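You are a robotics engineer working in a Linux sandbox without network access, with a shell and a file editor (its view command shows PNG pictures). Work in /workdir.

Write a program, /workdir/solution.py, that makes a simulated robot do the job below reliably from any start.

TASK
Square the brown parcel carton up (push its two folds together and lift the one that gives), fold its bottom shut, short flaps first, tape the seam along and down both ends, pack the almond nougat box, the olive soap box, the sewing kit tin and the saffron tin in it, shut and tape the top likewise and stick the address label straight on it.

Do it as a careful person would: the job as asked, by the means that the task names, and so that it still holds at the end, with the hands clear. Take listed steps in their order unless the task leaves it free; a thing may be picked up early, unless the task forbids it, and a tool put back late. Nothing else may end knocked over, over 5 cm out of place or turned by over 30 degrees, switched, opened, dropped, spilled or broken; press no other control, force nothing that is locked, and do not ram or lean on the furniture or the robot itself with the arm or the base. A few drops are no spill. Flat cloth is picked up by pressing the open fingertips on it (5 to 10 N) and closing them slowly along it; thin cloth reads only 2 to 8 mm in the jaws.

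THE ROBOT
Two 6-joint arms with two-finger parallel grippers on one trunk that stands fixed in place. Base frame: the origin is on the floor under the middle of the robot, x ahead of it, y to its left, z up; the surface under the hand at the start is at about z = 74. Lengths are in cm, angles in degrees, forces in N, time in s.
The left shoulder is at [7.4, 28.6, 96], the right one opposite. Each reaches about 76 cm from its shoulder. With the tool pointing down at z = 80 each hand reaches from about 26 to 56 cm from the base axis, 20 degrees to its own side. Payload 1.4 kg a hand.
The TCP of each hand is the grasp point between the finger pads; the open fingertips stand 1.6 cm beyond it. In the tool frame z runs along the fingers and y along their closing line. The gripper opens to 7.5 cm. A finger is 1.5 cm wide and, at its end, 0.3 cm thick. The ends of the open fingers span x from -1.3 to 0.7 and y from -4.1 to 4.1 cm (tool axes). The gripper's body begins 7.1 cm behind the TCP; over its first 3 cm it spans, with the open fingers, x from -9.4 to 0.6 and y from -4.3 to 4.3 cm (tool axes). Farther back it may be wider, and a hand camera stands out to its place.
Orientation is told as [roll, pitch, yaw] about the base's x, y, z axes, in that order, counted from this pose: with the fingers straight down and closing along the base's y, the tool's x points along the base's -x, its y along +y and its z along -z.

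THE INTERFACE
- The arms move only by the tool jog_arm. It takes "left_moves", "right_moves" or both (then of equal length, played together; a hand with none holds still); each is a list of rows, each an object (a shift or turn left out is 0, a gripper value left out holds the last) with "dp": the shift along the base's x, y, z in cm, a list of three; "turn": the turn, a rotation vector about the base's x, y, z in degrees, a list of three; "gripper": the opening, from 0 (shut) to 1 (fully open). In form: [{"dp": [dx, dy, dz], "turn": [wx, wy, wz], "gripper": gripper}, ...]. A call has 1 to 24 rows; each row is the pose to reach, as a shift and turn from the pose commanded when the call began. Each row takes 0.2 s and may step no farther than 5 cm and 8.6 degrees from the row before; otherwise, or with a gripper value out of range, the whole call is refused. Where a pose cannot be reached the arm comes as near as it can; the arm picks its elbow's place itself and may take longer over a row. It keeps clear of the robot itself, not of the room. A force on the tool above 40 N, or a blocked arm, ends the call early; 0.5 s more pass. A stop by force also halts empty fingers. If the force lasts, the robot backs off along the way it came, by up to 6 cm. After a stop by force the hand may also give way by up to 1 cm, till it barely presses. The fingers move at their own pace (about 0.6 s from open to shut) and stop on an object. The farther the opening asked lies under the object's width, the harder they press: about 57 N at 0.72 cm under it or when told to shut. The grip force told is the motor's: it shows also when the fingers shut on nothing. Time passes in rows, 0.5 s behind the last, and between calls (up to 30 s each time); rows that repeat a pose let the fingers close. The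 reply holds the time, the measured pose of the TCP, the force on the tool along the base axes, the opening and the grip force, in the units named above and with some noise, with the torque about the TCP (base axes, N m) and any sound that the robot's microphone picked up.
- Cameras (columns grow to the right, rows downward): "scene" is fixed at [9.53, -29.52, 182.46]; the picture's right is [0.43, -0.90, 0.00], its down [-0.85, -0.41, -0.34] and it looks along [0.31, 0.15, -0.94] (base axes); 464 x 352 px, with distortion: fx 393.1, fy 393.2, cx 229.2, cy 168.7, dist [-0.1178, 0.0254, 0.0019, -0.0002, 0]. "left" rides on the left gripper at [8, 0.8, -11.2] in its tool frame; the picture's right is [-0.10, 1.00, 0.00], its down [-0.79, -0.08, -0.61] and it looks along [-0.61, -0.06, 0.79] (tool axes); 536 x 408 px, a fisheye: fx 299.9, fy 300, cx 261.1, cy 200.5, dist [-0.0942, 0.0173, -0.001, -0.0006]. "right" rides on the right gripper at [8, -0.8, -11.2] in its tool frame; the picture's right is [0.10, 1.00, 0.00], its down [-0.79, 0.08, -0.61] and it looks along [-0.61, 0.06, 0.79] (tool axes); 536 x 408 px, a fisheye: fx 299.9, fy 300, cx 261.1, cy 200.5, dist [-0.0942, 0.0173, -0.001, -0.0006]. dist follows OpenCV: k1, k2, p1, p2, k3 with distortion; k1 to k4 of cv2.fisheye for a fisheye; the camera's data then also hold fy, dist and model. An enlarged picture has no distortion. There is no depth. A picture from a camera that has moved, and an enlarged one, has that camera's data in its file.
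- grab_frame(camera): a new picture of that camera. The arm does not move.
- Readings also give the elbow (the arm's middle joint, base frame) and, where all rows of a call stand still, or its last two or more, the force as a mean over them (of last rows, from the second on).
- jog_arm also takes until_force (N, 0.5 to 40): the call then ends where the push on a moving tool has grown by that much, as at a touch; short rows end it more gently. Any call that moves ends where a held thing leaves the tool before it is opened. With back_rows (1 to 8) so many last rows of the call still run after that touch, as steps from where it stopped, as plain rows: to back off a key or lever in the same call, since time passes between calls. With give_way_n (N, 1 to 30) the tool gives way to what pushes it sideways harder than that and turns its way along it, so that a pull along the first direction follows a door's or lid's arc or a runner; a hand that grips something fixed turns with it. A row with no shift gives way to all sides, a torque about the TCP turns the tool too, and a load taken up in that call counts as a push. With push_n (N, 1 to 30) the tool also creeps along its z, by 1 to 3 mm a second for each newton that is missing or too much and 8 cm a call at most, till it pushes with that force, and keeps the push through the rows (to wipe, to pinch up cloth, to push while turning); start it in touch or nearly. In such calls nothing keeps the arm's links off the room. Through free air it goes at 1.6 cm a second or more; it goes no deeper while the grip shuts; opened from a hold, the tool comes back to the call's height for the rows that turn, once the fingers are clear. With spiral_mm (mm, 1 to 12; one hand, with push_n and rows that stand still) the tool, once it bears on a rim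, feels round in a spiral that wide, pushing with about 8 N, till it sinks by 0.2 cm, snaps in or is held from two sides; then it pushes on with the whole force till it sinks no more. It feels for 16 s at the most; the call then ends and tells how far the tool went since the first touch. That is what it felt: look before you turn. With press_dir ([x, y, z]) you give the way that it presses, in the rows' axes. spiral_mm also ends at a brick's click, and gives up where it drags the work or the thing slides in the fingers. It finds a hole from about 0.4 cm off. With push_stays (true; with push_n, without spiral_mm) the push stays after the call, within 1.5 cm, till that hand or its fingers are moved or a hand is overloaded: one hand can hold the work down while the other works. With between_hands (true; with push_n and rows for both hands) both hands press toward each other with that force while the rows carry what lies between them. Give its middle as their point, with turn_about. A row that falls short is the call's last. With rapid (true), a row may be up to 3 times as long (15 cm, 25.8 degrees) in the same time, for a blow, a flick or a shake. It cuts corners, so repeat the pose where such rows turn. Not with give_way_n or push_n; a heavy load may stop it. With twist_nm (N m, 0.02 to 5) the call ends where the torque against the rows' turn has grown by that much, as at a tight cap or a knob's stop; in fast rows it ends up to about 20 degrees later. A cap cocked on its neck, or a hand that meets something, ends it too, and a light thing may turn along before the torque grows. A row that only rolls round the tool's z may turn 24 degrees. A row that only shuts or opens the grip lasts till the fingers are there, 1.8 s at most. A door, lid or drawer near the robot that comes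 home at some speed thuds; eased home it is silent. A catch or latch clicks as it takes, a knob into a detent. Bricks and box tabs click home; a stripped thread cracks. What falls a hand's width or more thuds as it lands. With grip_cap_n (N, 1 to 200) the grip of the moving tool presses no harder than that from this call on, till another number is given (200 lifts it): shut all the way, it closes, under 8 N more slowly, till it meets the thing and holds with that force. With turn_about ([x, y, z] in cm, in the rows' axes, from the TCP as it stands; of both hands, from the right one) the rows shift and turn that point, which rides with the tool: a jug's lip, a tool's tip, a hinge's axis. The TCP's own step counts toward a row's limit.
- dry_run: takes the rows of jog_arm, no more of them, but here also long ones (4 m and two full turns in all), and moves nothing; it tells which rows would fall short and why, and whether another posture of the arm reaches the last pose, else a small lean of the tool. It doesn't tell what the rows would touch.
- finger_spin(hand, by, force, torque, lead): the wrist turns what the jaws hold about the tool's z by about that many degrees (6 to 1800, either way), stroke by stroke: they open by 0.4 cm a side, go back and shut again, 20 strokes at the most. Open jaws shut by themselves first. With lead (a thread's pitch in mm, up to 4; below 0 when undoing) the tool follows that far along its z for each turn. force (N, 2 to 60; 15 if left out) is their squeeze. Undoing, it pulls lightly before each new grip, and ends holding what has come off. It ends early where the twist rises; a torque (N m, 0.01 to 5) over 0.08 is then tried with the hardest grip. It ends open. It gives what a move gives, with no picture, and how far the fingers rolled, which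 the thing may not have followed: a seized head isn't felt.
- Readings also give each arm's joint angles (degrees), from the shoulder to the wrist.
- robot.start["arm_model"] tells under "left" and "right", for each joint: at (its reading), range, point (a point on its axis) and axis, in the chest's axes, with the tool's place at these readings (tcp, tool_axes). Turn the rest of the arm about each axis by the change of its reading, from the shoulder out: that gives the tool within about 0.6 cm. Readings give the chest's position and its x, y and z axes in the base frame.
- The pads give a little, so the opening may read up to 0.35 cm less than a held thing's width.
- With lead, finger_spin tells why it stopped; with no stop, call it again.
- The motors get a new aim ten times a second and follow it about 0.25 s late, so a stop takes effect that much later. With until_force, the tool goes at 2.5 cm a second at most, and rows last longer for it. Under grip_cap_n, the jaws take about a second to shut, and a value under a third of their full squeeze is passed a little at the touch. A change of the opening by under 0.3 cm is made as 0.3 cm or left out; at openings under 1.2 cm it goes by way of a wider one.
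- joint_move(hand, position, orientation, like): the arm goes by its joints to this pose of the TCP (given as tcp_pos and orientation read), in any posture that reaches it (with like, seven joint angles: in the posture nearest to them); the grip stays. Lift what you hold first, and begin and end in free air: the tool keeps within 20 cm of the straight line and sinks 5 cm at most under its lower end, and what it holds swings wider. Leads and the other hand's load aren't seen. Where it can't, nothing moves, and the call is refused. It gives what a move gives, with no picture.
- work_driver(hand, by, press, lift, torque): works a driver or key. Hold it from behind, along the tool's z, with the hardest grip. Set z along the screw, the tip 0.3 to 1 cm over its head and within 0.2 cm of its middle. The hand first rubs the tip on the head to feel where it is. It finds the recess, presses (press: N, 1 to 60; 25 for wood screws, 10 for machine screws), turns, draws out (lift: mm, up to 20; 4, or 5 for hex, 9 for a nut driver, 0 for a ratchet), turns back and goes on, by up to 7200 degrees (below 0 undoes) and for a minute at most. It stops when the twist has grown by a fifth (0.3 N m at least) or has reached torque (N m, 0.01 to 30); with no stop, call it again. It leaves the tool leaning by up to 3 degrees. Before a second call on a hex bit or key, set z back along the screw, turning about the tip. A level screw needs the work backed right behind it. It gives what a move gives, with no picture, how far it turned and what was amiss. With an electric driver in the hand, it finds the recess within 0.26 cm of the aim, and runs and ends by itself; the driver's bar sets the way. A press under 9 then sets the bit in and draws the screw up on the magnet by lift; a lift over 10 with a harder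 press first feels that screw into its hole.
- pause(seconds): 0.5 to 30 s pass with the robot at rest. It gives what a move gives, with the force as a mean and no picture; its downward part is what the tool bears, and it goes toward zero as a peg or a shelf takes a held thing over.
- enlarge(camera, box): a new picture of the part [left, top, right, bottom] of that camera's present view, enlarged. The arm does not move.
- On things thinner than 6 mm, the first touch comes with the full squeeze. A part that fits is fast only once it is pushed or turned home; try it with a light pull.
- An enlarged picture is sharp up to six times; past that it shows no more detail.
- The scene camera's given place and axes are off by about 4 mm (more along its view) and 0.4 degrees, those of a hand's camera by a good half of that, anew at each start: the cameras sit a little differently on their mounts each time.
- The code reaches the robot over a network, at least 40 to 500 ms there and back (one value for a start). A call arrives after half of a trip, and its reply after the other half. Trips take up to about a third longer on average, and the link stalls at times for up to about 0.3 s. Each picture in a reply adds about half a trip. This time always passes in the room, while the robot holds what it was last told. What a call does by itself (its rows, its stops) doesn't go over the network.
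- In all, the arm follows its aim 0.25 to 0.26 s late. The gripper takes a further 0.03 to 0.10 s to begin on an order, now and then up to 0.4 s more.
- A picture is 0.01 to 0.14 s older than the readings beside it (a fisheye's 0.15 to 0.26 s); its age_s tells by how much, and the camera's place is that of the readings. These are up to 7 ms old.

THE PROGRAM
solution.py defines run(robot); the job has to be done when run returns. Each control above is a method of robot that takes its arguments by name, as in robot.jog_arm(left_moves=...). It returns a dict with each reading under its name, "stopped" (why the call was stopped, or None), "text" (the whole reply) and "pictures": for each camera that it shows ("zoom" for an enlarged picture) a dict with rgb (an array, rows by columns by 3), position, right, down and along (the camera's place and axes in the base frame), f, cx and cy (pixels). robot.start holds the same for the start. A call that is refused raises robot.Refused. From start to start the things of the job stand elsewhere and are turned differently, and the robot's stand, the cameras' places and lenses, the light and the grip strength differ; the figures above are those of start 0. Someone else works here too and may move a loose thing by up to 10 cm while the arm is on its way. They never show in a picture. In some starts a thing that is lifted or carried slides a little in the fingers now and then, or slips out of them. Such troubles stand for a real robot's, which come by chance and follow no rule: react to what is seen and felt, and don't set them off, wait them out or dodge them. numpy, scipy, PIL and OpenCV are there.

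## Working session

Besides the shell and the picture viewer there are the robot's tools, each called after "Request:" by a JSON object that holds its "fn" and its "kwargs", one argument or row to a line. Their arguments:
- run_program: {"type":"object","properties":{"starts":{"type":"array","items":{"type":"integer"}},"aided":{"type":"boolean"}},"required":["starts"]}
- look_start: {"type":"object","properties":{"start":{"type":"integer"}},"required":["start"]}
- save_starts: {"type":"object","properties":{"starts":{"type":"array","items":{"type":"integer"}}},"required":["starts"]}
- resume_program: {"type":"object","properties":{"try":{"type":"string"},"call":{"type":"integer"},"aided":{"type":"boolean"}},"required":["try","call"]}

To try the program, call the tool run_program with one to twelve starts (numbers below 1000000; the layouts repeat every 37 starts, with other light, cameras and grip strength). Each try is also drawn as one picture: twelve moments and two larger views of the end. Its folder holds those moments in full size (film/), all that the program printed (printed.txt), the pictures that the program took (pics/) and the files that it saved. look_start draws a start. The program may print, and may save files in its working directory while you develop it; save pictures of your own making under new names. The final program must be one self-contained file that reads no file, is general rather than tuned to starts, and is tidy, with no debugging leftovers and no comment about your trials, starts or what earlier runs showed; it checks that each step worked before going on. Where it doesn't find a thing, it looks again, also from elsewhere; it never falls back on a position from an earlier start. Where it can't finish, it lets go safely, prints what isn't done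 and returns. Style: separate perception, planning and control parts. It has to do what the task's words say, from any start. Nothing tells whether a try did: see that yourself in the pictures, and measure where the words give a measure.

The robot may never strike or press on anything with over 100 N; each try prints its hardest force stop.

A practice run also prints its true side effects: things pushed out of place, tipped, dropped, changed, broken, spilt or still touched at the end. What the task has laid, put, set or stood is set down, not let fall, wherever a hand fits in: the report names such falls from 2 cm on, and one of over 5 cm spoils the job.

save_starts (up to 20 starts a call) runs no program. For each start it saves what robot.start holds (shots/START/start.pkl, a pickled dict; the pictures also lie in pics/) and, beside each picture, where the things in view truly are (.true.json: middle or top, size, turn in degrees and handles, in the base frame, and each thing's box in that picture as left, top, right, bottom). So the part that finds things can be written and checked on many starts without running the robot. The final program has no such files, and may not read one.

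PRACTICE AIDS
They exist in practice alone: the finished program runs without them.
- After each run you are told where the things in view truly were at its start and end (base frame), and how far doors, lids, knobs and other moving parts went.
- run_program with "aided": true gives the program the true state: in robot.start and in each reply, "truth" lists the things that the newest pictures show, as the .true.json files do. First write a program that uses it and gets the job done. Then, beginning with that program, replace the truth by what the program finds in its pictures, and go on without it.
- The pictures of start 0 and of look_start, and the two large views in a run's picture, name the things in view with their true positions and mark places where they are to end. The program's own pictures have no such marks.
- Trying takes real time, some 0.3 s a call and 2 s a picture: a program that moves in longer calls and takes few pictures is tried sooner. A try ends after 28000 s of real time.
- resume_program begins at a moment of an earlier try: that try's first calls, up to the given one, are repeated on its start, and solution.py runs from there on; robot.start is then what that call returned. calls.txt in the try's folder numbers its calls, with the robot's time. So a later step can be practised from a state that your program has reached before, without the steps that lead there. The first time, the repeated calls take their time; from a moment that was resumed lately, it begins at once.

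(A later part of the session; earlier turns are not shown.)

```bash
cd /workdir && cat prog/d_plan.py && cat tools/lg.py tools/tr.py tools/sm.py | head -120; cat dev/log.py | cut -c1-200 | head -150
```

```text
# ======================================================================================
# Planning: the robot is a set of balls, the room a set of blocks
# ======================================================================================

FINGER_END = np.array([(x, y, 1.6) for x in (-1.3, 0.7) for y in (-0.3, 0.3)])
FINGER = ((1.6, -1.3, 0.2), (0.0, -1.8, 0.6), (-1.5, -2.5, 1.2), (-3.5, -4.5, 1.8), (-5.5, -7.3, 2.4))  # z, x, thickness
HAND_BODY = np.array(
    [(x, y, -8.6, 1.5) for x in (-7.9, -4.4, -0.9) for y in (-2.8, 0, 2.8)]
    + [(x, y, -7.2, 0.1) for x in (-9.3, -7, -4.4, -2, 0.5) for y in (-4.2, 4.2)]
    + [(-9.3, y, -7.2, 0.1) for y in (-2, 0, 2)]
    + [(-4.4, 0, -12.5, 3.7), (-4.4, 0, -16.6, 3.7), (1, 0, -12, 1.7), (4, 0, -12, 1.5), (8, 0, -11.7, 2.0)])
WRIST_BODY = np.array([(7.4, 0, 6.5, 3.0), (0, 0, 0, 3.7)] + [(9.8, y, z, 0.5) for y in (-2.4, 2.4) for z in (6.5, 9)])
UPPER_ARM_BODY = np.array([(0, 0, z, 4.2) for z in (0, 7, 14, 20, 26.4)])
FOREARM_BODY = np.array([(x, 0, 6, 3.7) for x in (3, 7, 11, 15, 20, 24.5)])
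ELBOW_GUARD = np.array([(3, 0, 5.3, 7.2), (11, 0, 5, 4.6)])  # the robot keeps its other arm this far off


def finger_balls(opening, tips):
    return np.array([(x, side * (opening / 2 + thick), z, 0.1) for z, back, thick in FINGER[0 if tips else 2:]
                     for x in (0.6, back / 2, back) for side in (-1, 1)])


class Body:
    """One arm with its hand at some opening, and whatever it holds (balls in the tool frame)."""

    def __init__(self, hand, opening=0.0, held=None, tips=True):
        self.hand = hand
        self.tool = np.vstack([finger_balls(opening, tips), HAND_BODY] + ([] if held is None else [held]))

    def at_joints(self, q):
        _, shoulder, elbow, pitch, _, tcp = arm_frames(self.hand, q)
        return np.vstack([placed(tcp, self.tool), placed(pitch, WRIST_BODY), placed(elbow, FOREARM_BODY),
                          placed(shoulder, UPPER_ARM_BODY), placed(elbow, ELBOW_GUARD)])

    def at(self, T):
        return self.at_joints(joints_for(self.hand, T)[0])

    def room(self, q, obstacles):
        """How much room the arm has in this posture: to the blocks, to the other arm and to its own shoulder."""
        balls = self.at_joints(q)
        solid = balls[:-len(ELBOW_GUARD)]
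        return min(obstacles.gap(solid), math.inf if obstacles.balls is None else arms_gap(balls, obstacles.balls),
                   arms_gap(solid[:len(self.tool)], solid[-len(UPPER_ARM_BODY):]) - 0.5 if q[2] > 110 else math.inf)


def limbs(hand, T, opening):
    """The parts of an arm, each as balls whose hull covers it in a picture."""
    _, shoulder, elbow, pitch, _, _ = arm_frames(hand, joints_for(hand, T)[0])
    fingers = finger_balls(opening, True)
    return ([placed(T, part) for part in (fingers[::2], fingers[1::2], HAND_BODY[:-4], HAND_BODY[-5:-3], HAND_BODY[-3:])]
            + [placed(pitch, WRIST_BODY), placed(elbow, FOREARM_BODY), placed(shoulder, UPPER_ARM_BODY)])


TRUNK = [np.array([(x, y, 84, 0) for x in (-10, 15.5) for y in (-48, 48)]), np.array([(-8, 0, 86, 4), (-8, 0, 150, 4)])]


class Obstacles:
    """Blocks, and the balls of the other arm, to keep clear of."""

    def __init__(self, blocks, balls=None):
        self.middles = np.array([T[:3, 3] for T, _ in blocks])
        self.axes = np.array([T[:3, :3] for T, _ in blocks])
        self.halves = np.array([half for _, half in blocks])
        self.balls = balls

    def gap(self, balls):
        d = np.abs((balls[None, :, :3] - self.middles[:, None]) @ self.axes) - self.halves[:, None]
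        return (np.linalg.norm(np.maximum(d, 0), axis=2) + np.minimum(d.max(axis=2), 0) - balls[:, 3]).min()


def arms_gap(A, B):
    return (cdist(A[:, :3], B[:, :3]) - A[:, 3:] - B[:, 3]).min() - 1.0


def margin(body, stroke, enough=-99.0):
    """The least room (cm) that a stroke of (pose, obstacles) leaves to them and to the arm's limits."""
    solved = [joints_for(body.hand, T) for T, _ in stroke]
    least = min(spare for _, spare in solved) / 4
    for (q, _), (_, obstacles) in zip(solved, stroke):
        if least < enough:
            break
        least = min(least, body.room(q, obstacles))
    return least


def best_of(body, options, stroke, ample=1.5):
    """Of (cost, choice) options the choice whose stroke leaves most room for the least cost, and that room."""
    score, found = -99.0, (None, -99.0)
    for cost, choice in sorted(options, key=lambda option: option[0]):
        if ample - cost <= score:
            break
        room = margin(body, stroke(choice), score + cost)
        if min(room, ample) - cost > score:
            score, found = min(room, ample) - cost, (choice, room)
    return found


def touching(point, R, push):
    """TCP pose with the foremost corner of the shut fingertips, along push, at this point."""
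    ahead = FINGER_END @ (R.T @ np.asarray(push, float))
    weight = np.exp(6 * (ahead - ahead.max()) / np.linalg.norm(push))
    return pose(np.asarray(point, float) - R @ (weight @ FINGER_END / weight.sum()), R)


def tip_at(point, R):
    return pose(np.asarray(point, float) - R @ FINGER_END.mean(axis=0), R)


def pushing(hand, point, R, push, force):
    """Command that has the shut fingertips push along push with this force at this point."""
    return pressing(hand, touching(point, R, push), force * unit(push), point)


def joint_line(qa, qb, every):
    n = max(1, math.ceil(np.abs((qb - qa) * vec(1.6, 1.5, 1.2, 1, 1, 0.8)).max() / every))
    return [qa + (qb - qa) * k / n for k in range(1, n + 1)]


def rest_pose(hand):
    """Folded up, where the arm hides little of the table."""
    return pose((24, 29, 108), down(0, 30)) if hand == "left" else pose((18, -50, 106), down(-55, 30))


def plan_rest(room, hand, eye):
    """Where an arm hides least of the work from a camera at this place."""
    sights = np.array([(x, y, z) for x in range(26, 63, 6) for y in range(-48, 53, 5) for z in (TABLE, TABLE + 15)])
    worth = np.where(np.hypot(sights[:, 0] - 42, sights[:, 1] - 2) < 21, 1.0, 0.15 * (sights[:, 2] == TABLE))
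    lines = (sights - eye) / np.linalg.norm(sights - eye, axis=1, keepdims=True)
    body, obstacles, side = Body(hand, 7.5), Obstacles(room.blocks()), -MIRROR[hand]

    def cost(T):
        (q, spare), balls = joints_for(hand, T), body.at(T)[:-len(ELBOW_GUARD)]
        offsets = balls[:, :3] - eye
        hidden = ((offsets ** 2).sum(axis=1) - (lines @ offsets.T) ** 2 < (balls[:, 3] + 1.5) ** 2).any(axis=1)
        cramped = spare < 10 or body.room(q, obstacles) < 3.5 or side * T[1, 3] < 22
        return worth @ hidden + np.abs(q - usual).sum() / 40 + 1000 * cramped

    usual = joints_for(hand, rest_pose(hand))[0]
    return min([rest_pose(hand)] + [pose(vec(*ARM_FOOT[hand][:2], z) + radius * heading(side * turn), down(side * turn, lean))
                                    for turn in range(-20, 126, 18) for radius in (18, 26, 36, 46)
                                    for z in (98, 106, 120, 134) for lean in (0, 30, 70)], key=cost)


def within_reach(hand, T, spare=0.5):
    """A pose near this one, rather turned than shifted, that keeps the joints this far within their limits."""
    if reach(hand, T) > 0.6 * spare:
        return T
    nears = [T]
    for _ in range(8):
        q = joints_for(hand, pose(T[:3, 3], nears[-1][:3, :3]))[0]
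        nears.append(arm_frames(hand, np.clip(q, JOINT_LOW + spare, JOINT_HIGH - spare))[-1])
    return min(nears[1:], key=lambda near: np.dot(apart(near, T), (1, 0.12)))


def route(body, A, B, obstacles):
    """Joint way points from A to B through free air, and the room by which the way falls short."""
    hand = body.hand
    poses = [A, B]
    for T in (A, B):
        back = T @ pose((0, 0, -7))
        poses += [within_reach(hand, each, 5) for each in (back, shifted(back, 10 * EZ), *(shifted(T, up * EZ) for up in (6, 13, 22)))]
    side = -MIRROR[hand]
    poses += [rest_pose(hand)] + [pose((x, side * y, z), down(side * (y - 30), lean))
                                  for x, y, z, lean in ((36, 28, 100, 10), (38, 26, 112, 55), (42, 8, 112, 55))]
    solved = [joints_for(hand, T) for T in poses]
    nodes = [np.clip(q, JOINT_LOW, JOINT_HIGH) for k, (q, spare) in enumerate(solved) if k < 2 or spare > 1]
    ends = [(T[:3, 3], body.room(q, obstacles)) for T, q in zip((A, B), nodes)]

    def lack(qa, qb):
        worst = 0.0
        for q in joint_line(qa, qb, 4.0):
            tcp = arm_frames(hand, q)[-1][:3, 3]
            wanted = min([3.5] + [gap - 0.4 + 0.12 * np.linalg.norm(tcp - p) for p, gap in ends])
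            worst = max(worst, wanted - body.room(q, obstacles))
        return worst

    lacks = {}
    costs = np.array([[np.abs(qa - qb).max() + 0.3 * np.abs(qa - qb).sum() + 5 for qb in nodes] for qa in nodes])
    while True:
        before = dijkstra(costs, indices=0, return_predecessors=True)[1]
        way = [1]
        while way[0] != 0:
            way.insert(0, before[way[0]])
        edges = list(zip(way, way[1:]))
        unknown = [edge for edge in edges if edge not in lacks]
        if not unknown:
            return [nodes[k] for k in way], max(lacks[edge] for edge in edges)
        for i, j in unknown:
            lacks[i, j] = lacks[j, i] = lack(nodes[i], nodes[j])
            costs[i, j] = costs[j, i] = costs[i, j] + 400 * lacks[i, j] + 1000 * (lacks[i, j] > 1)
import sys,glob,re
# lg.py run step_first step_last [regex to keep] [regex to drop]
run=sorted(glob.glob(f'/workdir/runs/{sys.argv[1]}'+('' if 'start' in sys.argv[1] else '*')))
for r in run:
    print('####',r.split('/')[-1]); step=-1
    for l in open(r+'/log.txt'):
        m=re.match(r'== (\d+)',l)
        if m: step=int(m.group(1)); continue
        if not int(sys.argv[2])<=step<=int(sys.argv[3]): continue
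        if len(sys.argv)>4 and not re.search(sys.argv[4],l): continue
        if len(sys.argv)>5 and re.search(sys.argv[5],l): continue
        l=l.strip().replace("'",'').replace('left: ','L').replace('right: ','R').replace('near: ','N').replace('far: ','F').replace('/carton box','').replace('corner','c').replace(' tilt 90','').replace(' 90. ]',']').replace(', ',',')
        l=re.sub(r' +',' ',l).replace('[ ','[').replace(' ]',']'); l=re.sub(r' dz -?0\.[0-3]','',l); l=re.sub(r'(\d\.\d)\d',r'\1',l); l=re.sub(r'(\d)\.(?=[ \]])',r'\1',l).replace(' 90]',']')
        print(step,l[:150])
exec(open('/tmp/lib.py').read())
# tr.py run first last [hands] [c]
run=sorted(glob.glob(f'/workdir/runs/{sys.argv[1]}'+('' if 'start' in sys.argv[1] else '*')))[-1]; TR=pickle.load(open(run+'/trace.pkl','rb'))
hs=[h for h in HANDS if h[0] in (sys.argv[4] if len(sys.argv)>4 else 'lr')]
for e in TR:
    if int(sys.argv[2])<=e['n']<=int(sys.argv[3]):
        C=np.eye(4)
        if len(sys.argv)>5: C=shifted(inv(Carton(*e['room']['carton']).T),-5.05*EZ)
        s=f"[{e['n']}] t{e['t']:.0f} {e['phase'].split('/')[-1][:10]}"
        for h in hs:
            T,A=C@e['at'][h],C@e['aim'][h]; f=lambda v:','.join(f'{x:.1f}' for x in v); g=lambda v:','.join(f'{x:.0f}' for x in v)
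            s+=f" | {h[0]} tip {f(apply(T,(-.3,0,1.6)))} cmd {f(apply(A,(-.3,0,1.6)))} z({f(T[:3,2])}) F {g(C[:3,:3]@e['F'][h])} o{e['opening'][h]}"
        print(s)
import sys,glob,re
# sm.py run : only what is unusual
for r in sorted(glob.glob(f'/workdir/runs/{sys.argv[1]}'+('' if 'start' in sys.argv[1] else '*'))):
    print('####',r.split('/')[-1]); step=-1; marks=[]
    for l in open(r+'/log.txt'):
        m=re.match(r'== (\w+).*\[(\d+)\]',l)
        if m: step=m.group(1); marks.append(m.group(2)); continue
        odd=re.search(r'STOP|SHORT|FAILED|RAISED|UNSEEN|lacks|astray|False|None|report failed',l) and 'bottom_up () False' not in l and 'seen err None' not in l or 'bottom_up () True' in l
        odd=odd or ('HEARD' in l and not re.search(r'(last_wall|lay)/roll[ ,]*((snap|rip)[, ]*)+$',l)) or 'stuck_label' in l
        e=re.search(r' carton .* err \[(.*?),(.*?),(.*?)\]',l)
        if e and (abs(float(e[1]))>1 or abs(float(e[2]))>1 or abs(float(e[3]))>4): odd=True
        if odd: print(' ',step,re.sub(r' +',' ',l.strip().replace('; the commanded pose is now the measured one',''))[:150])
    print('  calls',' '.join(marks), open(r+'/printed.txt').read().strip()[:300])


# ---- development only: logging, truth, resuming ----
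import pickle, traceback, time as _time
np.set_printoptions(suppress=True, linewidth=200, precision=2)
_LOG = open('log.txt', 'w')
def log(*a):
    print(*a, file=_LOG, flush=True)
def room_state(r):
    c = r.carton
    return dict(things=dict(r.things), poses=dict(r.poses), gun_home=r.gun_home, near_edge=r.near_edge, carton=None if c is None else (c.place.copy(), dict(c.upper), c.lower, c.skew))
def set_room(r, s):
    r.things, r.poses, r.near_edge = dict(s['things']), dict(s['poses']), s['near_edge']
    r.gun_home = s.get('gun_home')
    r.carton = None if s['carton'] is None else Carton(*s['carton'])
def phase():
    st = [f.name for f in traceback.extract_stack()]
    return '/'.join([f for f in st if f not in ('<module>', 'call', 'play', 'move', 'grip', '<lambda>', 'run', '__init__', 'phase', '_run_module_as_main', 'outer', 'rep_carton', '<listcomp>', '_run_co
_Arms = Arms
class Arms(_Arms):
    def __init__(self, robot, room):
        super().__init__(robot, room)
        self.n = 0; self.views = []; self.pics = []; self.trace = []
        self.T = {}; self.merge()
    def merge(self):
        self.T.update(self.truth())
    def call(self, name, **k):
        r = super().call(name, **k); self.n += 1
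        if r.get('pictures'): self.pics.append((self.n, list(r['pictures'])[0]))
        if r.get('heard') and r['heard'].replace('rip', '').strip(', '): log('  HEARD', self.n, phase(), r['heard'])
        if r.get('stopped'): log('  STOP', self.n, phase(), r['stopped'][:110])
        for key in r:
            if 'out of reach' in key: log('  SHORT', self.n, phase(), key[:5], r[key][:110])
        return r
    def play(self, rows, grip=None, **o):
        s = super().play(rows, grip, **o)
        self.trace.append(dict(n=self.n, phase=phase(), t=self.state['time_s'], aim=dict(self.aim), at={h: self.at(h) for h in HANDS}, F={h: self.force(h) for h in HANDS},
                               opening={h: self.opening(h) for h in HANDS}, heard=list(self.heard), room=room_state(self.room), held=dict(self.held), weight=dict(self.weight)))
        return s
    def truth(self):
        return {t["name"].replace("brown parcel carton ", ""): t for t in self.state.get("truth", [])}
    def record(self, tag, **ctx):
        self.views.append(dict(tag=tag, n=self.n, pics=self.pics, truth=self.truth(), at={h: self.at(h) for h in HANDS}, opening={h: self.opening(h) for h in HANDS}, room=room_state(self.room), **ctx)
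        self.pics = []
    def dump(self):
        pickle.dump(self.views, open('views.pkl', 'wb')); pickle.dump(self.trace, open('trace.pkl', 'wb'))
_route = route
def route(body, A, B, obstacles):
    nodes, lack = _route(body, A, B, obstacles)
    if lack > 1.0: log('  route lacks', body.hand, phase(), round(lack, 1), len(nodes))
    return nodes, lack

def true_carton(T, old):
    """(place, corner, upper angles, lower angles) from the truth."""
    walls = [t for k, t in T.items() if k.endswith('wall')]
    F = [(k, vec(*t['pivot']), vec(*t['axis']), t['now']) for k, t in T.items() if k.endswith('flap')]
    if not F: return old.place, 90, {}, {}, -1, 0
    if walls: ax = vec(*walls[0]['axis'])
    else: ax = old.T[:3, 2]
    tilt = math.degrees(math.asin(min(1, abs(ax[2]))))
    model = Carton((*old.place[:3], 90 if tilt > 45 else 0), old.upper, old.lower)
    for it in range(3):
        pairs = []
        for k, p, a, now in F:
            short = k.split()[0] in ('left', 'right')
            c = [(np.linalg.norm(model.flap_frame(s, 0, e)[:3, 3] - p), s, e) for s in (('left', 'right') if short else ('near', 'far')) for e in (1, -1)]
            _, s, e = min(c); pairs.append((s, e, p, a, now))
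        if tilt > 45: dy = np.mean([wrap(yaw_of(a) - yaw_of(model.flap_frame(s, 0, e)[:3, 1]), 180) for s, e, p, a, now in pairs])
        else: dy = wrap(yaw_of(ax) - model.yaw, 180)
        model = model.moved(model.place + (0, 0, dy, 0))
        d = np.mean([p - model.flap_frame(s, 0, e)[:3, 3] for s, e, p, a, now in pairs], axis=0)
        model = model.moved(model.place + (d[0], d[1], 0, 0))
    w = (T.get('left wall') or T.get('right wall') or {}).get('now', 90)
    if tilt < 45 and 'inside' in T and not old.lower:
        c = T['inside']; p = np.r_[c['top'][:2], 0] + 4.5 * heading(model.yaw) - 8.6 * cosd(w) * heading(model.yaw + 90)
        if np.linalg.norm(p[:2] - model.place[:2]) < 3: model = model.moved((*p[:2], model.yaw, 0))
    return model.place, w, {s: round(now) for s, e, p, a, now in pairs if e == 1}, {s: round(now) for s, e, p, a, now in pairs if e == -1}, round(tilt), round(d[2], 1)
def true_gun(T, Y):
    t = T['red tape gun']; c = vec(*t['centre']); m = vec(*t['handles'][0]); d = c - m
    n = unit(np.cross(d, Y)); X = rot(n, -math.degrees(math.atan2(1.7, 9.4))) @ unit(d)
    return pose(c, np.column_stack([X, np.cross(n, X), n]))
def true_pose(T, name):
    if name == 'flat':
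        c = T['inside']; yaw = c['yaw'] + 90
        return level(*(np.r_[c['top'][:2], 74] + 4.5 * heading(yaw) - 8.5 * heading(yaw + 90)), wrap(yaw, 180))
    t = T[{'gun': 'red tape gun', 'label': 'address label'}.get(name, name)]
    return level(*t['centre'], t['yaw'] + 90 * (name == 'label'))
def rollrep(a, tag, grip=None):
    a.look('scene'); T = a.truth(); s = ''; a.pics.pop()
    tc = true_carton(T, a.room.carton); C = a.room.carton if tc is None else a.room.carton.moved(tc[0])
    if 'red tape gun' in T:
        G = inv(C.T) @ true_gun(T, a.at('left')[:3, 1]); r = apply(G, ROLLER)
        s = f's {-r[1]:.1f} n {r[0]:.1f} z {r[2] - TOP:.1f} g {math.degrees(math.asin(G[1, 0])):.0f} side {math.degrees(math.asin(G[0, 0])):.0f}'
    if grip is not None:
        G = inv(a.room.carton.T) @ a.at('left') @ inv(grip); r = apply(G, ROLLER)
        s += f' | read s {-r[1]:.1f} n {r[0]:.1f} z {r[2] - TOP:.1f} g {math.degrees(math.asin(G[1, 0])):.0f} side {math.degrees(math.asin(G[0, 0])):.0f}'
    log(f'  [{a.n}]', tag, s, '| box', None if tc is None else np.round(tc[0] - a.room.carton.place, 1)[:3], None if tc is None else [tc[2].get(k) for k in ('near', 'far')], *a.heard)
if globals().get('ROLLREP', False):
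    _roll = Taping.roll
    def roll(self, stations, **o):
        r = _roll(self, stations, **o); rollrep(self.arms, str(tuple(round(float(v), 1) for v in stations[-1])), self.grip); return r
    Taping.roll = roll

CAL = []; _cal = calibrate_arms
def calibrate_arms(views, flat):
    r = _cal(views, flat); CAL.append((len(r[-1]), round(float(np.median(r[-1])), 2))); return r
def r1(v): return np.round(np.asarray(v, float), 1).tolist()
def off_true(a, name, T):
    try: t = true_pose(a.truth(), name)
    except KeyError: return 'no truth'
    return f'err {r1((T - t)[:3, 3])} {wrap(yaw_of(T[:3, 0]) - yaw_of(t[:3, 0]), 360 if name == "gun" else 180):.0f}'
def watch(method, report):
    inner = getattr(Eyes, method)
    def outer(self, *args, **k):
        a = self.arms; before = dict(room=room_state(a.room), mounts=dict(self.mounts), bias=dict(BIAS), greys=dict(self.greys)); t0 = _time.process_time(); result = 'RAISED'
        try:
            result = inner(self, *args, **k); return result
        finally:
            keep = [x for x in args if not isinstance(x, Camera)]
            a.record(method, args=keep, result=None if isinstance(result, Camera) else result, before=before, phase=phase())
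            try: text = result if isinstance(result, str) else report(a, self, before, result, *keep)
            except Exception as e: text = 'report failed ' + repr(e)
            if text is not None: log(f'  [{a.n}]', method, text, *([f'cpu {dt:.0f}'] if (dt := _time.process_time() - t0) > 8 else []))
    outer.__name__ = method; setattr(Eyes, method, outer)
def rep_carton(a, e, before, result, *hands):
    new, old = a.room.carton, Carton(*before['room']['carton'])
    place, w, up, low, tilt, dz = true_carton(a.truth(), new)
    return f'{phase().split("/")[0]} {r1(new.place)} moved {r1((new.place - old.place)[:3])} err {r1((new.place - place)[:3])} corner {90 - new.skew:.0f}/{w} tilt {tilt} dz {dz} {up} {low if new.lower
def rep_grip(a, e, before, g, *args):
    T = a.truth(); s = f'{r1(g[:3, 3])} {rotvec(g[:3, :3])[1]:.1f}'
    if 'red tape gun' not in T: return s
    tool = a.at('left'); G = true_gun(T, tool[:3, 1]); t = inv(G) @ tool
    return s + f' true {r1(t[:3, 3])} {rotvec(t[:3, :3])[1]:.1f} roller err {r1(apply(tool @ inv(g), ROLLER) - apply(G, ROLLER))}'
def rep_roller(a, e, before, seen, grip, *args):
    T = a.truth(); tool = a.at('left'); C = inv(a.room.carton.T)[:3, :3]; read = apply(tool @ inv(grip), ROLLER)
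    if 'red tape gun' not in T: return 'no truth ' + ('None' if seen is None else f'{r1(C @ (seen - read))}')
    true = apply(true_gun(T, tool[:3, 1]), ROLLER)
    return f'read err {r1(C @ (read - true))} seen err ' + ('None' if seen is None else f'{r1(C @ (seen - true))}') + f' true n {apply(inv(a.room.carton.T), true)[0]:.1f}'
def rep_packed(a, e, before, result, name):
    T, C = a.truth(), inv(a.room.carton.T)
    return f'{result} ' + str([(k.split()[1], r1(apply(C, T[k]['centre'])), T[k].get('tilt')) for k in GOODS if k in T and k not in a.room.things])
def rep_stuck(a, e, before, result, place):
    t = a.truth().get('address label'); C = a.room.carton
    return ('None' if result is None else f'{r1(apply(inv(C.T), result[:3, 3]))} {wrap(yaw_of(result[:3, 0]) - C.yaw, 90):.0f}') + ('' if not t else f" true {r1(apply(inv(C.T), t['centre']))} {wrap(t[
seen_rep = lambda name: lambda a, e, before, T, *args: (n := name or args[-1]).split()[min(1, n.count(' '))] + (' UNSEEN' if T is None else f' {r1(T[:2, 3])} {yaw_of(T[:3, 0]):.0f} ' + off_true(a, n, 
watch('find', seen_rep(None)); watch('flat', seen_rep('flat')); watch('close_look', seen_rep(None))
watch('calibrate', lambda a, e, *x: f"{[r1(BIAS[h][:6]) for h in HANDS]} flat {off_true(a, 'flat', a.room.poses['flat'])} scene {r1(apply(e.mounts['scene'], (42, 0, 74)) - (42, 0, 74))} {CAL}"); watch
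watch('goods', lambda a, e, *x: f'clutter {len(a.room.things["clutter"])}')
watch('carton', rep_carton); watch('gun_grip', rep_grip); watch('sight_roller', rep_roller); watch('flat_stays', lambda a, e, b, r: str(r)); watch('packed', rep_packed); watch('stuck_label', rep_stuck
for m in ('flaps_stay', 'shows', 'bottom_up', 'taped', 'astray'): watch(m, lambda a, e, before, result, *args: f'{args} {result}')
```

```bash
cd /workdir && cat prog/a_geom.py prog/b_things.py
```

```text
import collections
import contextlib
import itertools
import math

import cv2
import numpy as np
from scipy import ndimage, optimize
from scipy.sparse.csgraph import dijkstra
from scipy.spatial.distance import cdist
from scipy.spatial.transform import Rotation


class Failure(Exception):
    """A step could not be done."""


# ======================================================================================
# Geometry: poses are 4x4 matrices in the base frame, lengths in cm, angles in degrees
# ======================================================================================

TABLE = 74.0
EX, EY, EZ = np.eye(3)
TOOL_DOWN = np.diag([-1.0, 1.0, -1.0])
HANDS = ("left", "right")


def vec(*v):
    return np.array(v, float)


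def unit(v):
    v = np.asarray(v, float)
    return v / math.sqrt(v @ v)


def sind(a):
    return np.sin(np.radians(a))


def cosd(a):
    return np.cos(np.radians(a))


def wrap(a, period=360.0):
    return (a + period / 2) % period - period / 2


def rot(axis, angle):
    x, y, z = unit(axis)
    c, s = math.cos(math.radians(angle)), math.sin(math.radians(angle))
    v = 1 - c
    return np.array([[c + x * x * v, x * y * v - z * s, x * z * v + y * s],
                     [y * x * v + z * s, c + y * y * v, y * z * v - x * s],
                     [z * x * v - y * s, z * y * v + x * s, c + z * z * v]])


def from_rotvec(w):
    return Rotation.from_rotvec(w, degrees=True).as_matrix()


def rotvec(R):
    return Rotation.from_matrix(R).as_rotvec(degrees=True)


def pose(p=(0, 0, 0), R=np.eye(3)):
    T = np.eye(4)
    T[:3, :3], T[:3, 3] = R, p
    return T


def inv(T):
    return pose(-T[:3, :3].T @ T[:3, 3], T[:3, :3].T)


def apply(T, points):
    return np.asarray(points, float) @ T[:3, :3].T + T[:3, 3]


def shifted(T, d):
    return pose(T[:3, 3] + np.asarray(d, float), T[:3, :3])


def turn_about(point, axis, angle):
    R = rot(axis, angle)
    return pose(np.asarray(point, float) - R @ np.asarray(point, float), R)


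def blend(A, B, s):
    w = rotvec(B[:3, :3] @ A[:3, :3].T)
    return pose(A[:3, 3] + s * (B[:3, 3] - A[:3, 3]), from_rotvec(s * w) @ A[:3, :3])


def apart(A, B):
    """Distance and angle between two poses."""
    return np.linalg.norm(A[:3, 3] - B[:3, 3]), np.linalg.norm(rotvec(B[:3, :3] @ A[:3, :3].T))


def tool_axes(z, y):
    """Tool orientation with the fingers along z, closing as nearly along y as they can."""
    z = unit(z)
    y = unit(np.asarray(y, float) - z * (z @ np.asarray(y, float)))
    return np.column_stack([np.cross(y, z), y, z])


def down(yaw=0.0, lean=0.0, side=0.0):
    """Fingers down at this yaw; lean swings them away from the camera's side, side to the left."""
    return rot(EZ, yaw) @ rot(EX, side) @ rot(EY, -lean) @ TOOL_DOWN


def yaw_of(v):
    return math.degrees(math.atan2(v[1], v[0]))


def heading(yaw):
    return vec(cosd(yaw), sind(yaw), 0.0)


# ======================================================================================
# Arm kinematics. Joints: base yaw, shoulder, elbow, wrist pitch, wrist yaw, roll
# ======================================================================================

ARM_FOOT = {"left": vec(6, 30, 96), "right": vec(6, -30, 96)}
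MIRROR = {"left": -1.0, "right": 1.0}
JOINT_LOW = vec(-148, -88, 2, -88, 2, -118)
JOINT_HIGH = vec(173, 118, 167, 88, 178, 118)
SHOULDER_OUT, UPPER_ARM, FOREARM, WRIST_LINK = 2.0, 26.4, (24.5, 6.0), 7.4
WRIST_TO_TCP = vec(4.4, 0.0, 16.63)
FLANGE_AXES = np.array([[0.0, 0, 1], [0, 1, 0], [-1, 0, 0]])

# By how much each joint (degrees) and the foot (cm) of an arm stand otherwise than read. Measured anew at each start.
UNBIASED = np.zeros(9)
BIAS = dict.fromkeys(HANDS, UNBIASED)


def arm_frames(hand, q, bias=None):
    """Frames at the foot, shoulder, elbow, wrist pitch joint, wrist centre and TCP, for these joint readings."""
    m, bias = MIRROR[hand], BIAS[hand] if bias is None else bias
    q = q + bias[:6]
    foot = pose(ARM_FOOT[hand] + bias[6:], rot(EZ, m * q[0]))
    shoulder = foot @ pose((SHOULDER_OUT, 0, 0), rot(EY, q[1]))
    elbow = shoulder @ pose((0, 0, UPPER_ARM), rot(EY, q[2] - 90))
    pitch = elbow @ pose((FOREARM[0], 0, FOREARM[1]), rot(EY, q[3]))
    wrist = pitch @ pose((WRIST_LINK, 0, 0), rot(EZ, -m * (q[4] - 90)))
    tcp = wrist @ pose(R=rot(EX, m * q[5]) @ FLANGE_AXES) @ pose(WRIST_TO_TCP)
    return foot, shoulder, elbow, pitch, wrist, tcp


def joints_for(hand, T, bias=None):
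    """Elbow-up joint readings for a TCP pose and their least distance to a limit (below 0: out of reach)."""
    m, bias = MIRROR[hand], BIAS[hand] if bias is None else bias
    w = T[:3, 3] - T[:3, :3] @ WRIST_TO_TCP - ARM_FOOT[hand] - bias[6:]
    a = math.atan2(w[1], w[0])
    c, s = math.cos(a), math.sin(a)
    R = np.array([[c, s, 0], [-s, c, 0], [0, 0, 1]]) @ T[:3, :3]
    z = R[:, 2]
    swing = math.asin(max(-1.0, min(1.0, z[1])))
    phi = math.atan2(-z[2], z[0])
    if phi < -math.pi / 2:
        phi += 2 * math.pi
    up = vec(math.sin(phi), 0, math.cos(phi))
    roll = math.atan2(R[:, 1] @ up, -R[:, 0] @ up)
    r = math.hypot(w[0], w[1]) - SHOULDER_OUT - WRIST_LINK * math.cos(phi)
    h = w[2] + WRIST_LINK * math.sin(phi)
    fore, d = math.hypot(*FOREARM), math.hypot(r, h)
    spare = UPPER_ARM + fore - d
    bend = math.acos(max(-1.0, min(1.0, (d * d - UPPER_ARM ** 2 - fore ** 2) / (2 * UPPER_ARM * fore))))
    q2 = math.atan2(r, h) - math.atan2(fore * math.sin(bend), UPPER_ARM + fore * math.cos(bend))
    q3 = bend + math.atan2(FOREARM[1], FOREARM[0])
    q = np.degrees([m * a, q2, q3, phi - q2 - q3 + math.pi / 2, math.pi / 2 - m * swing, m * roll]) - bias[:6]
    return q, min(np.min(q - JOINT_LOW), np.min(JOINT_HIGH - q), spare * 6.0)


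def as_true(hand, T, bias=None):
    """Where the TCP truly is when it reads like this."""
    return arm_frames(hand, joints_for(hand, T, UNBIASED)[0], bias)[-1]


def as_read(hand, T):
    return arm_frames(hand, joints_for(hand, T)[0], UNBIASED)[-1]


def reach(hand, T):
    return joints_for(hand, T)[1]


JOINT_STIFFNESS = vec(80, 80, 80, 10, 10, 10)


def jacobian(hand, q):
    """Maps joint turns (rad) to the TCP's shift (m) and turn (rad)."""
    m = MIRROR[hand]
    foot, shoulder, elbow, pitch, wrist, tcp = arm_frames(hand, q)
    joints = [(foot, m * EZ), (shoulder, EY), (elbow, EY), (pitch, EY), (wrist, -m * EZ), (wrist, m * EX)]
    J = np.zeros((6, 6))
    for i, (T, a) in enumerate(joints):
        J[3:, i] = T[:3, :3] @ a
        J[:3, i] = np.cross(J[3:, i], tcp[:3, 3] - T[:3, 3]) / 100
    return J


def exerting(hand, T, loads):
    """The pose to command so that the soft arm stands at T while it exerts these (force, point) loads."""
    if not loads:
        return T
    q = joints_for(hand, T)[0]
    wrench = sum(np.concatenate([force, np.cross((point - T[:3, 3]) / 100, force)]) for force, point in loads)
    bent = q + np.degrees(jacobian(hand, q).T @ wrench / JOINT_STIFFNESS)
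    return arm_frames(hand, bent)[-1] @ inv(arm_frames(hand, q)[-1]) @ T


def pressing(hand, T, force, point=None):
    return exerting(hand, T, [(np.asarray(force, float), T[:3, 3] if point is None else np.asarray(point, float))])


def joint_path(hand, A, B, count=12):
    """Poses from A to B along which every joint turns steadily."""
    qa, qb = joints_for(hand, A)[0], joints_for(hand, B)[0]
    return [arm_frames(hand, qa + (qb - qa) * k / count)[-1] for k in range(1, count)] + [B]


# ======================================================================================
# The things of the job. A block is a (frame, half sizes) pair, a ball (x, y, z, radius)
# ======================================================================================

def block(T, size):
    return T, np.asarray(size, float) / 2


def span(low, high):
    return block(pose((vec(*low) + vec(*high)) / 2), vec(*high) - vec(*low))


def placed(T, balls):
    return np.column_stack([apply(T, balls[:, :3]), balls[:, 3]])


def corner_balls(T, half):
    return placed(T, np.array(list(itertools.product(*zip(-half, half), [0]))))


def level(x, y, z, yaw):
    return pose((x, y, z), rot(EZ, yaw))


LONG, SHORT, WALL, FLAP, CARD, FLAT = 24.35, 17.35, 10.1, 8.5, 0.35, 41.2
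TOP, END = WALL / 2 + CARD, (LONG + CARD) / 2
SIDES = {"left": (EY, LONG), "right": (-EY, LONG), "far": (EX, SHORT), "near": (-EX, SHORT)}


class Carton:
    """The squared carton. Its frame lies amid the walls, y along the long ones, z along the tube.

    place is (x, y, yaw, tilt): at tilt 0 it lies with its +z end to the robot, at 90 it stands.
    upper and lower hold how far the flaps at its +z and -z ends are folded in (90: shut),
    skew by how much the tube falls short of square."""

    def __init__(self, place, upper=0.0, lower=0.0, skew=0.0):
        self.place, self.lower, self.skew = vec(*place), lower, skew
        self.upper = dict(upper) if isinstance(upper, dict) else dict.fromkeys(SIDES, upper)
        x, y, self.yaw, tilt = self.place
        height = (SHORT + CARD) / 2 * cosd(tilt) + (TOP if lower else WALL / 2 + FLAP) * sind(tilt)
        self.T = pose((x, y, TABLE + height), rot(EZ, self.yaw) @ rot(EY, tilt - 90))

    def moved(self, place):
        return Carton(place, self.upper, self.lower, self.skew)

    def folded(self, **angles):
        return Carton(self.place, {**self.upper, **angles}, self.lower, self.skew)

    def shut(self):
        return Carton(self.place, 90, self.lower)

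    def outward(self, side):
        return self.T[:3, :3] @ SIDES[side][0]

    def flap_frame(self, side, angle, end=1):
        """Frame on a flap's crease: z along the flap, x out of its outer face."""
        out, across = SIDES[side]
        x, z = out * cosd(angle) + end * EZ * sind(angle), end * EZ * cosd(angle) - out * sind(angle)
        axes, shear = np.column_stack([x, np.cross(z, x), z]), rot(EZ, -self.skew)
        if side in ("near", "far"):
            return self.T @ pose(shear @ out * across / 2 + end * EZ * TOP, axes)
        return self.T @ pose(out * across / 2 + end * EZ * WALL / 2, shear @ axes)

    def blocks(self, without=()):
        found = []
        for side, (out, across) in SIDES.items():
            width = LONG + SHORT - across
            found.append(block(self.flap_frame(side, 0) @ pose((0, 0, -WALL / 2)), (CARD, width, WALL)))
            flaps = [self.flap_frame(side, self.lower, -1)] + [self.flap_frame(side, self.upper[side])] * (side not in without)
            found += [block(frame @ pose((0, 0, FLAP / 2)), (CARD, width, FLAP)) for frame in flaps]
        return found


# The tape gun's frame has x from the handle to the roller and z along the roller.
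ROLLER, ROLLER_RADIUS, ROLL, HANDLE = vec(14.1, -5.1, 0), 1.25, vec(3.7, 0.9, 0), vec(-9.0, -1.7, 0)
GUN_WEIGHT, GUN_MIDDLE, GUN_HEIGHT, HANDLE_WIDTH = 4.0, vec(2, 0, 0), 5.8, 2.2
GUN_BODY = np.array([(x, -1.7, 0, 1.6) for x in (-14, -11, -8, -5)] + [(9.5, -4, 0, 2.9)]
                    + [(3.7 + 3.4 * cosd(a), 0.9 + 3.4 * sind(a), z, 2.0) for a in range(0, 360, 45) for z in (-0.9, 0.9)])


def gun_blocks(gun):
    return [block(gun @ pose(middle), size) for middle, size in
            ((HANDLE, (13, 3, 3)), (ROLL, (11, 11, GUN_HEIGHT)), ((12, -3.5, 0), (7, 6, GUN_HEIGHT)))]


# A good's frame lies in its middle, y along its length.
NOUGAT, SOAP, SEWING, SAFFRON = "almond nougat box", "olive soap box", "sewing kit tin", "saffron tin"
GOODS = {NOUGAT: (5.0, 12.5, 2.6), SOAP: (5.4, 8.5, 3.4), SEWING: (5.6, 9.2, 2.4), SAFFRON: (4.6, 6.6, 2.4)}

# The label's frame lies in its middle, x along its length away from the end that overhangs the feeder.
LABEL, FEEDER_HEIGHT = vec(11.4, 7.6), 7.5


def feeder_blocks(label):
    return [block(label @ pose((2.7, 0, -FEEDER_HEIGHT / 2 - 0.1)), (11.8, 12, FEEDER_HEIGHT))]


LEAFLET_LEAN = 32.0


def leaflet_blocks(foot, end):
    """The leaflets that lean back behind the work, from the left end of their foot on to the right."""
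    return [block(pose((foot, end - 50, TABLE), rot(EY, LEAFLET_LEAN)) @ pose((5, 0, 15.5)), (10, 100, 31.5))]


TRUNK_FRONT = 17.0


class Room:
    """What is known to stand around: lists of blocks by name, the poses of loose things, and the carton."""

    def __init__(self):
        self.things = {"table": [span((17, -120, 60), (120, 80, TABLE))],
                       "trunk": [span((-20, -52, 60), (TRUNK_FRONT, 52, 86)), span((-20, -5, 60), (-1, 5, 170))],
                       "wall": [span((-40, 42, 60), (120, 90, 170))]}
        self.poses, self.carton, self.near_edge, self.gun_home = {}, None, 17.0, None

    def put(self, name, T):
        self.poses[name] = T
        self.things[name] = ([block(T, GOODS[name])] if name in GOODS else gun_blocks(T) if name == "gun" else
                             feeder_blocks(T) if name == "label" else [block(T, (WALL + 2 * FLAP, FLAT, 2))])

    def take(self, name):
        self.things.pop(name, None)
        return self.poses[name]

    def blocks(self, without=()):
        found = [b for name, blocks in self.things.items() if name not in without for b in blocks]
        if self.carton is not None and "carton" not in without:
            found += self.carton.blocks(without)
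        return found
```

```bash
cd /workdir && grep -n "^def \|^class " prog/c_see.py && sed -n '/^def fit_thing/,/^def /p;/^def find_held_label/,/^def /p;/^def find_gun/,/^def /p;/^def spot_thing/,/^def /p' prog/c_see.py && grep -n '"stuck"' -A3 prog/c_see.py; sed -n '/^def align/,/^def /p' prog/c_see.py
```

```text
7:class Camera:
72:def tint(rgb):
84:def grey_of(camera):
96:class Plan:
171:def climb(score, values, steps, rounds):
187:def home_in(score, spreads, rounds=16, count=90):
198:def locate(plan, shape, values, turns, evidence, cost):
209:def plan_around(camera, parts, z, cell, spare=3.0):
223:def rectangle(width, length, z=0.0):
227:def box_faces(width, length, height):
232:def prism(outline, low, high):
236:def disc(middle, radius):
254:def thing_evidence(plan, name):
266:def seek_thing(camera, name, near, reach, cost=0.0):
277:def fit_thing(camera, name, near, focus=None):
293:def lightness(camera, name, T):
302:def spot_thing(camera, name, near, reach, cost=0.0, doubt=0.0):
312:def find_clutter(camera, known):
322:def steepest(plan, axis, width):
332:def find_bounds(camera, beside):
351:def outline_marks(camera, flat, reach):
375:def misses(marks, camera):
382:def best_fit(errors, spreads, values):
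392:def nudge(values):
396:def calibrate_scene(camera, flat):
406:def anchored(hand, values):
412:def calibrate_arms(views, flat):
443:def carton_faces(values, tilt, lower):
455:def card_evidence(plan):
461:def find_carton(camera, carton, loose=()):
490:def tape_on(camera, frame, length, pieces):
513:def find_gun(camera, tool, grip, spreads, height=None):
536:def find_held_label(camera, near):
def fit_thing(camera, name, near, focus=None):
    """The exact pose of a thing that lies near this one, the share of it in sight, and how well that stands out.

    With a focus, a point of the thing, only the part around that point counts."""
    parts, pivot = apply(near, LOOKS[name].parts), near[:3, 3] if focus is None else apply(near, focus)
    top, cell = parts[..., 2].max(), 0.16 if name in ("flat", "gun") else 0.08
    plan = plan_around(camera, parts, top, cell) if focus is None else Plan(camera, pose((*pivot[:2], top)), 6, 0.08)
    evidence = thing_evidence(plan, name)

    def motion(values):
        return shifted(turn_about(pivot, EZ, values[2]), (*values[:2], 0))

    moved = motion(climb(lambda values: plan.score(apply(motion(values), parts), [evidence], 0.25), (0, 0, 0), (0.6, 0.6, 3), 4))
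    return moved @ near, *plan.match(apply(moved, parts), evidence)


def lightness(camera, name, T):
def spot_thing(camera, name, near, reach, cost=0.0, doubt=0.0):
    """The pose of a thing, if the camera shows it well within this reach of a pose. It is turned no farther than need be.

    Away from that pose it has to stand out better, by doubt."""
    T, share, contrast = fit_thing(camera, name, seek_thing(camera, name, near, reach, cost))
    T = T @ level(0, 0, 0, 180 * (name in GOODS and T[:3, 0] @ near[:3, 0] < 0))
    least = LOOKS[name].contrast + doubt * np.greater(apart(near, T), (2, 10)).any()
    return None if share < 0.45 or contrast < least or (name == SEWING and lightness(camera, name, T) < 0.72) else T


def find_clutter(camera, known):
def find_gun(camera, tool, grip, spreads, height=None):
    """The pose of the gun in the tool, the share of it in sight, and how well that stands out.

    The grip may be off by these spreads (shifts and turns in the tool's axes); the roller's height may be known."""
    gun = tool @ inv(grip)
    middle, half, cell = (apply(gun, HANDLE), (13, 6), 0.09) if camera.fisheye else (gun[:3, 3], (22, 16), 0.18)
    toward = camera.T[:3, 3] - middle
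    plan = Plan(camera, pose(middle, tool_axes(toward, np.cross(toward, gun[:3, 0]))), half, cell)
    evidence = [plan.evidence(**colours) for colours in HELD_COLOURS]
    side = apply(inv(gun), camera.T[:3, 3])[2]
    layers = vec(0, 0, 0, 0, *np.where((side > 2.5, side < -2.5, side < -2.9), (1, 1, 2), -1))

    def moved(values):
        return tool @ nudge(values) @ inv(grip)

    def score(values):
        off = 0.0 if height is None else (apply(moved(values), ROLLER)[2] - height) / 0.3
        return plan.score(apply(moved(values), HELD_GUN), evidence, 0.3, layers) - 2.8 * cell * (np.sum((values / spreads) ** 2) + off ** 2)

    gun = moved(home_in(score, 1.5 * spreads))
    return gun, *plan.match(apply(gun, HELD_GUN), plan.evidence(red=1.0, orange=1.0, card=-0.5), layers, len(GUN_PARTS))


def find_held_label(camera, near):
def find_held_label(camera, near):
    """The shift and turn of a drooping label from the level pose that its pinched end was thought to have.

    Also the share of it in sight, and how well that stands out."""
    plan = Plan(camera, pose(near[:3, 3] - 2 * EZ), 14, 0.12)
    evidence, pinch = plan.evidence(grey=1.0, blue=0.5), apply(near, (1.5 - LABEL[0] / 2, 0, 0))

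    def shape(values):
        droop = turn_about(pinch, near[:3, 1], 32 + values[3])
        return apply(shifted(turn_about(pinch, EZ, values[2]), (*values[:2], 0)) @ droop @ near, LOOKS["label"].parts)

    spreads = vec(1.5, 1.5, 6, 12)
    values = home_in(lambda values: plan.score(shape(values), [evidence], 0.3) - 0.5 * np.sum((values / spreads) ** 2), spreads, 12)
    return shifted(turn_about(pinch, EZ, values[2]), (*values[:2], 0)), *plan.match(shape(values), evidence)
249:         "stuck": Look(rectangle(*LABEL)[None], 2 * TOP, dict(grey=1.0, blue=0.5), 180, 0.45),
250-         **{name: Look(box_faces(*GOODS[name]), GOODS[name][2] / 2, {"grey": 0.1, "card": -0.5, "orange": -0.5, colour: 1.5}, 180, 0.3)
251-            for name, colour in ((NOUGAT, "yellow"), (SOAP, "green"), (SEWING, "blue"), (SAFFRON, "red"))}}
252-
```

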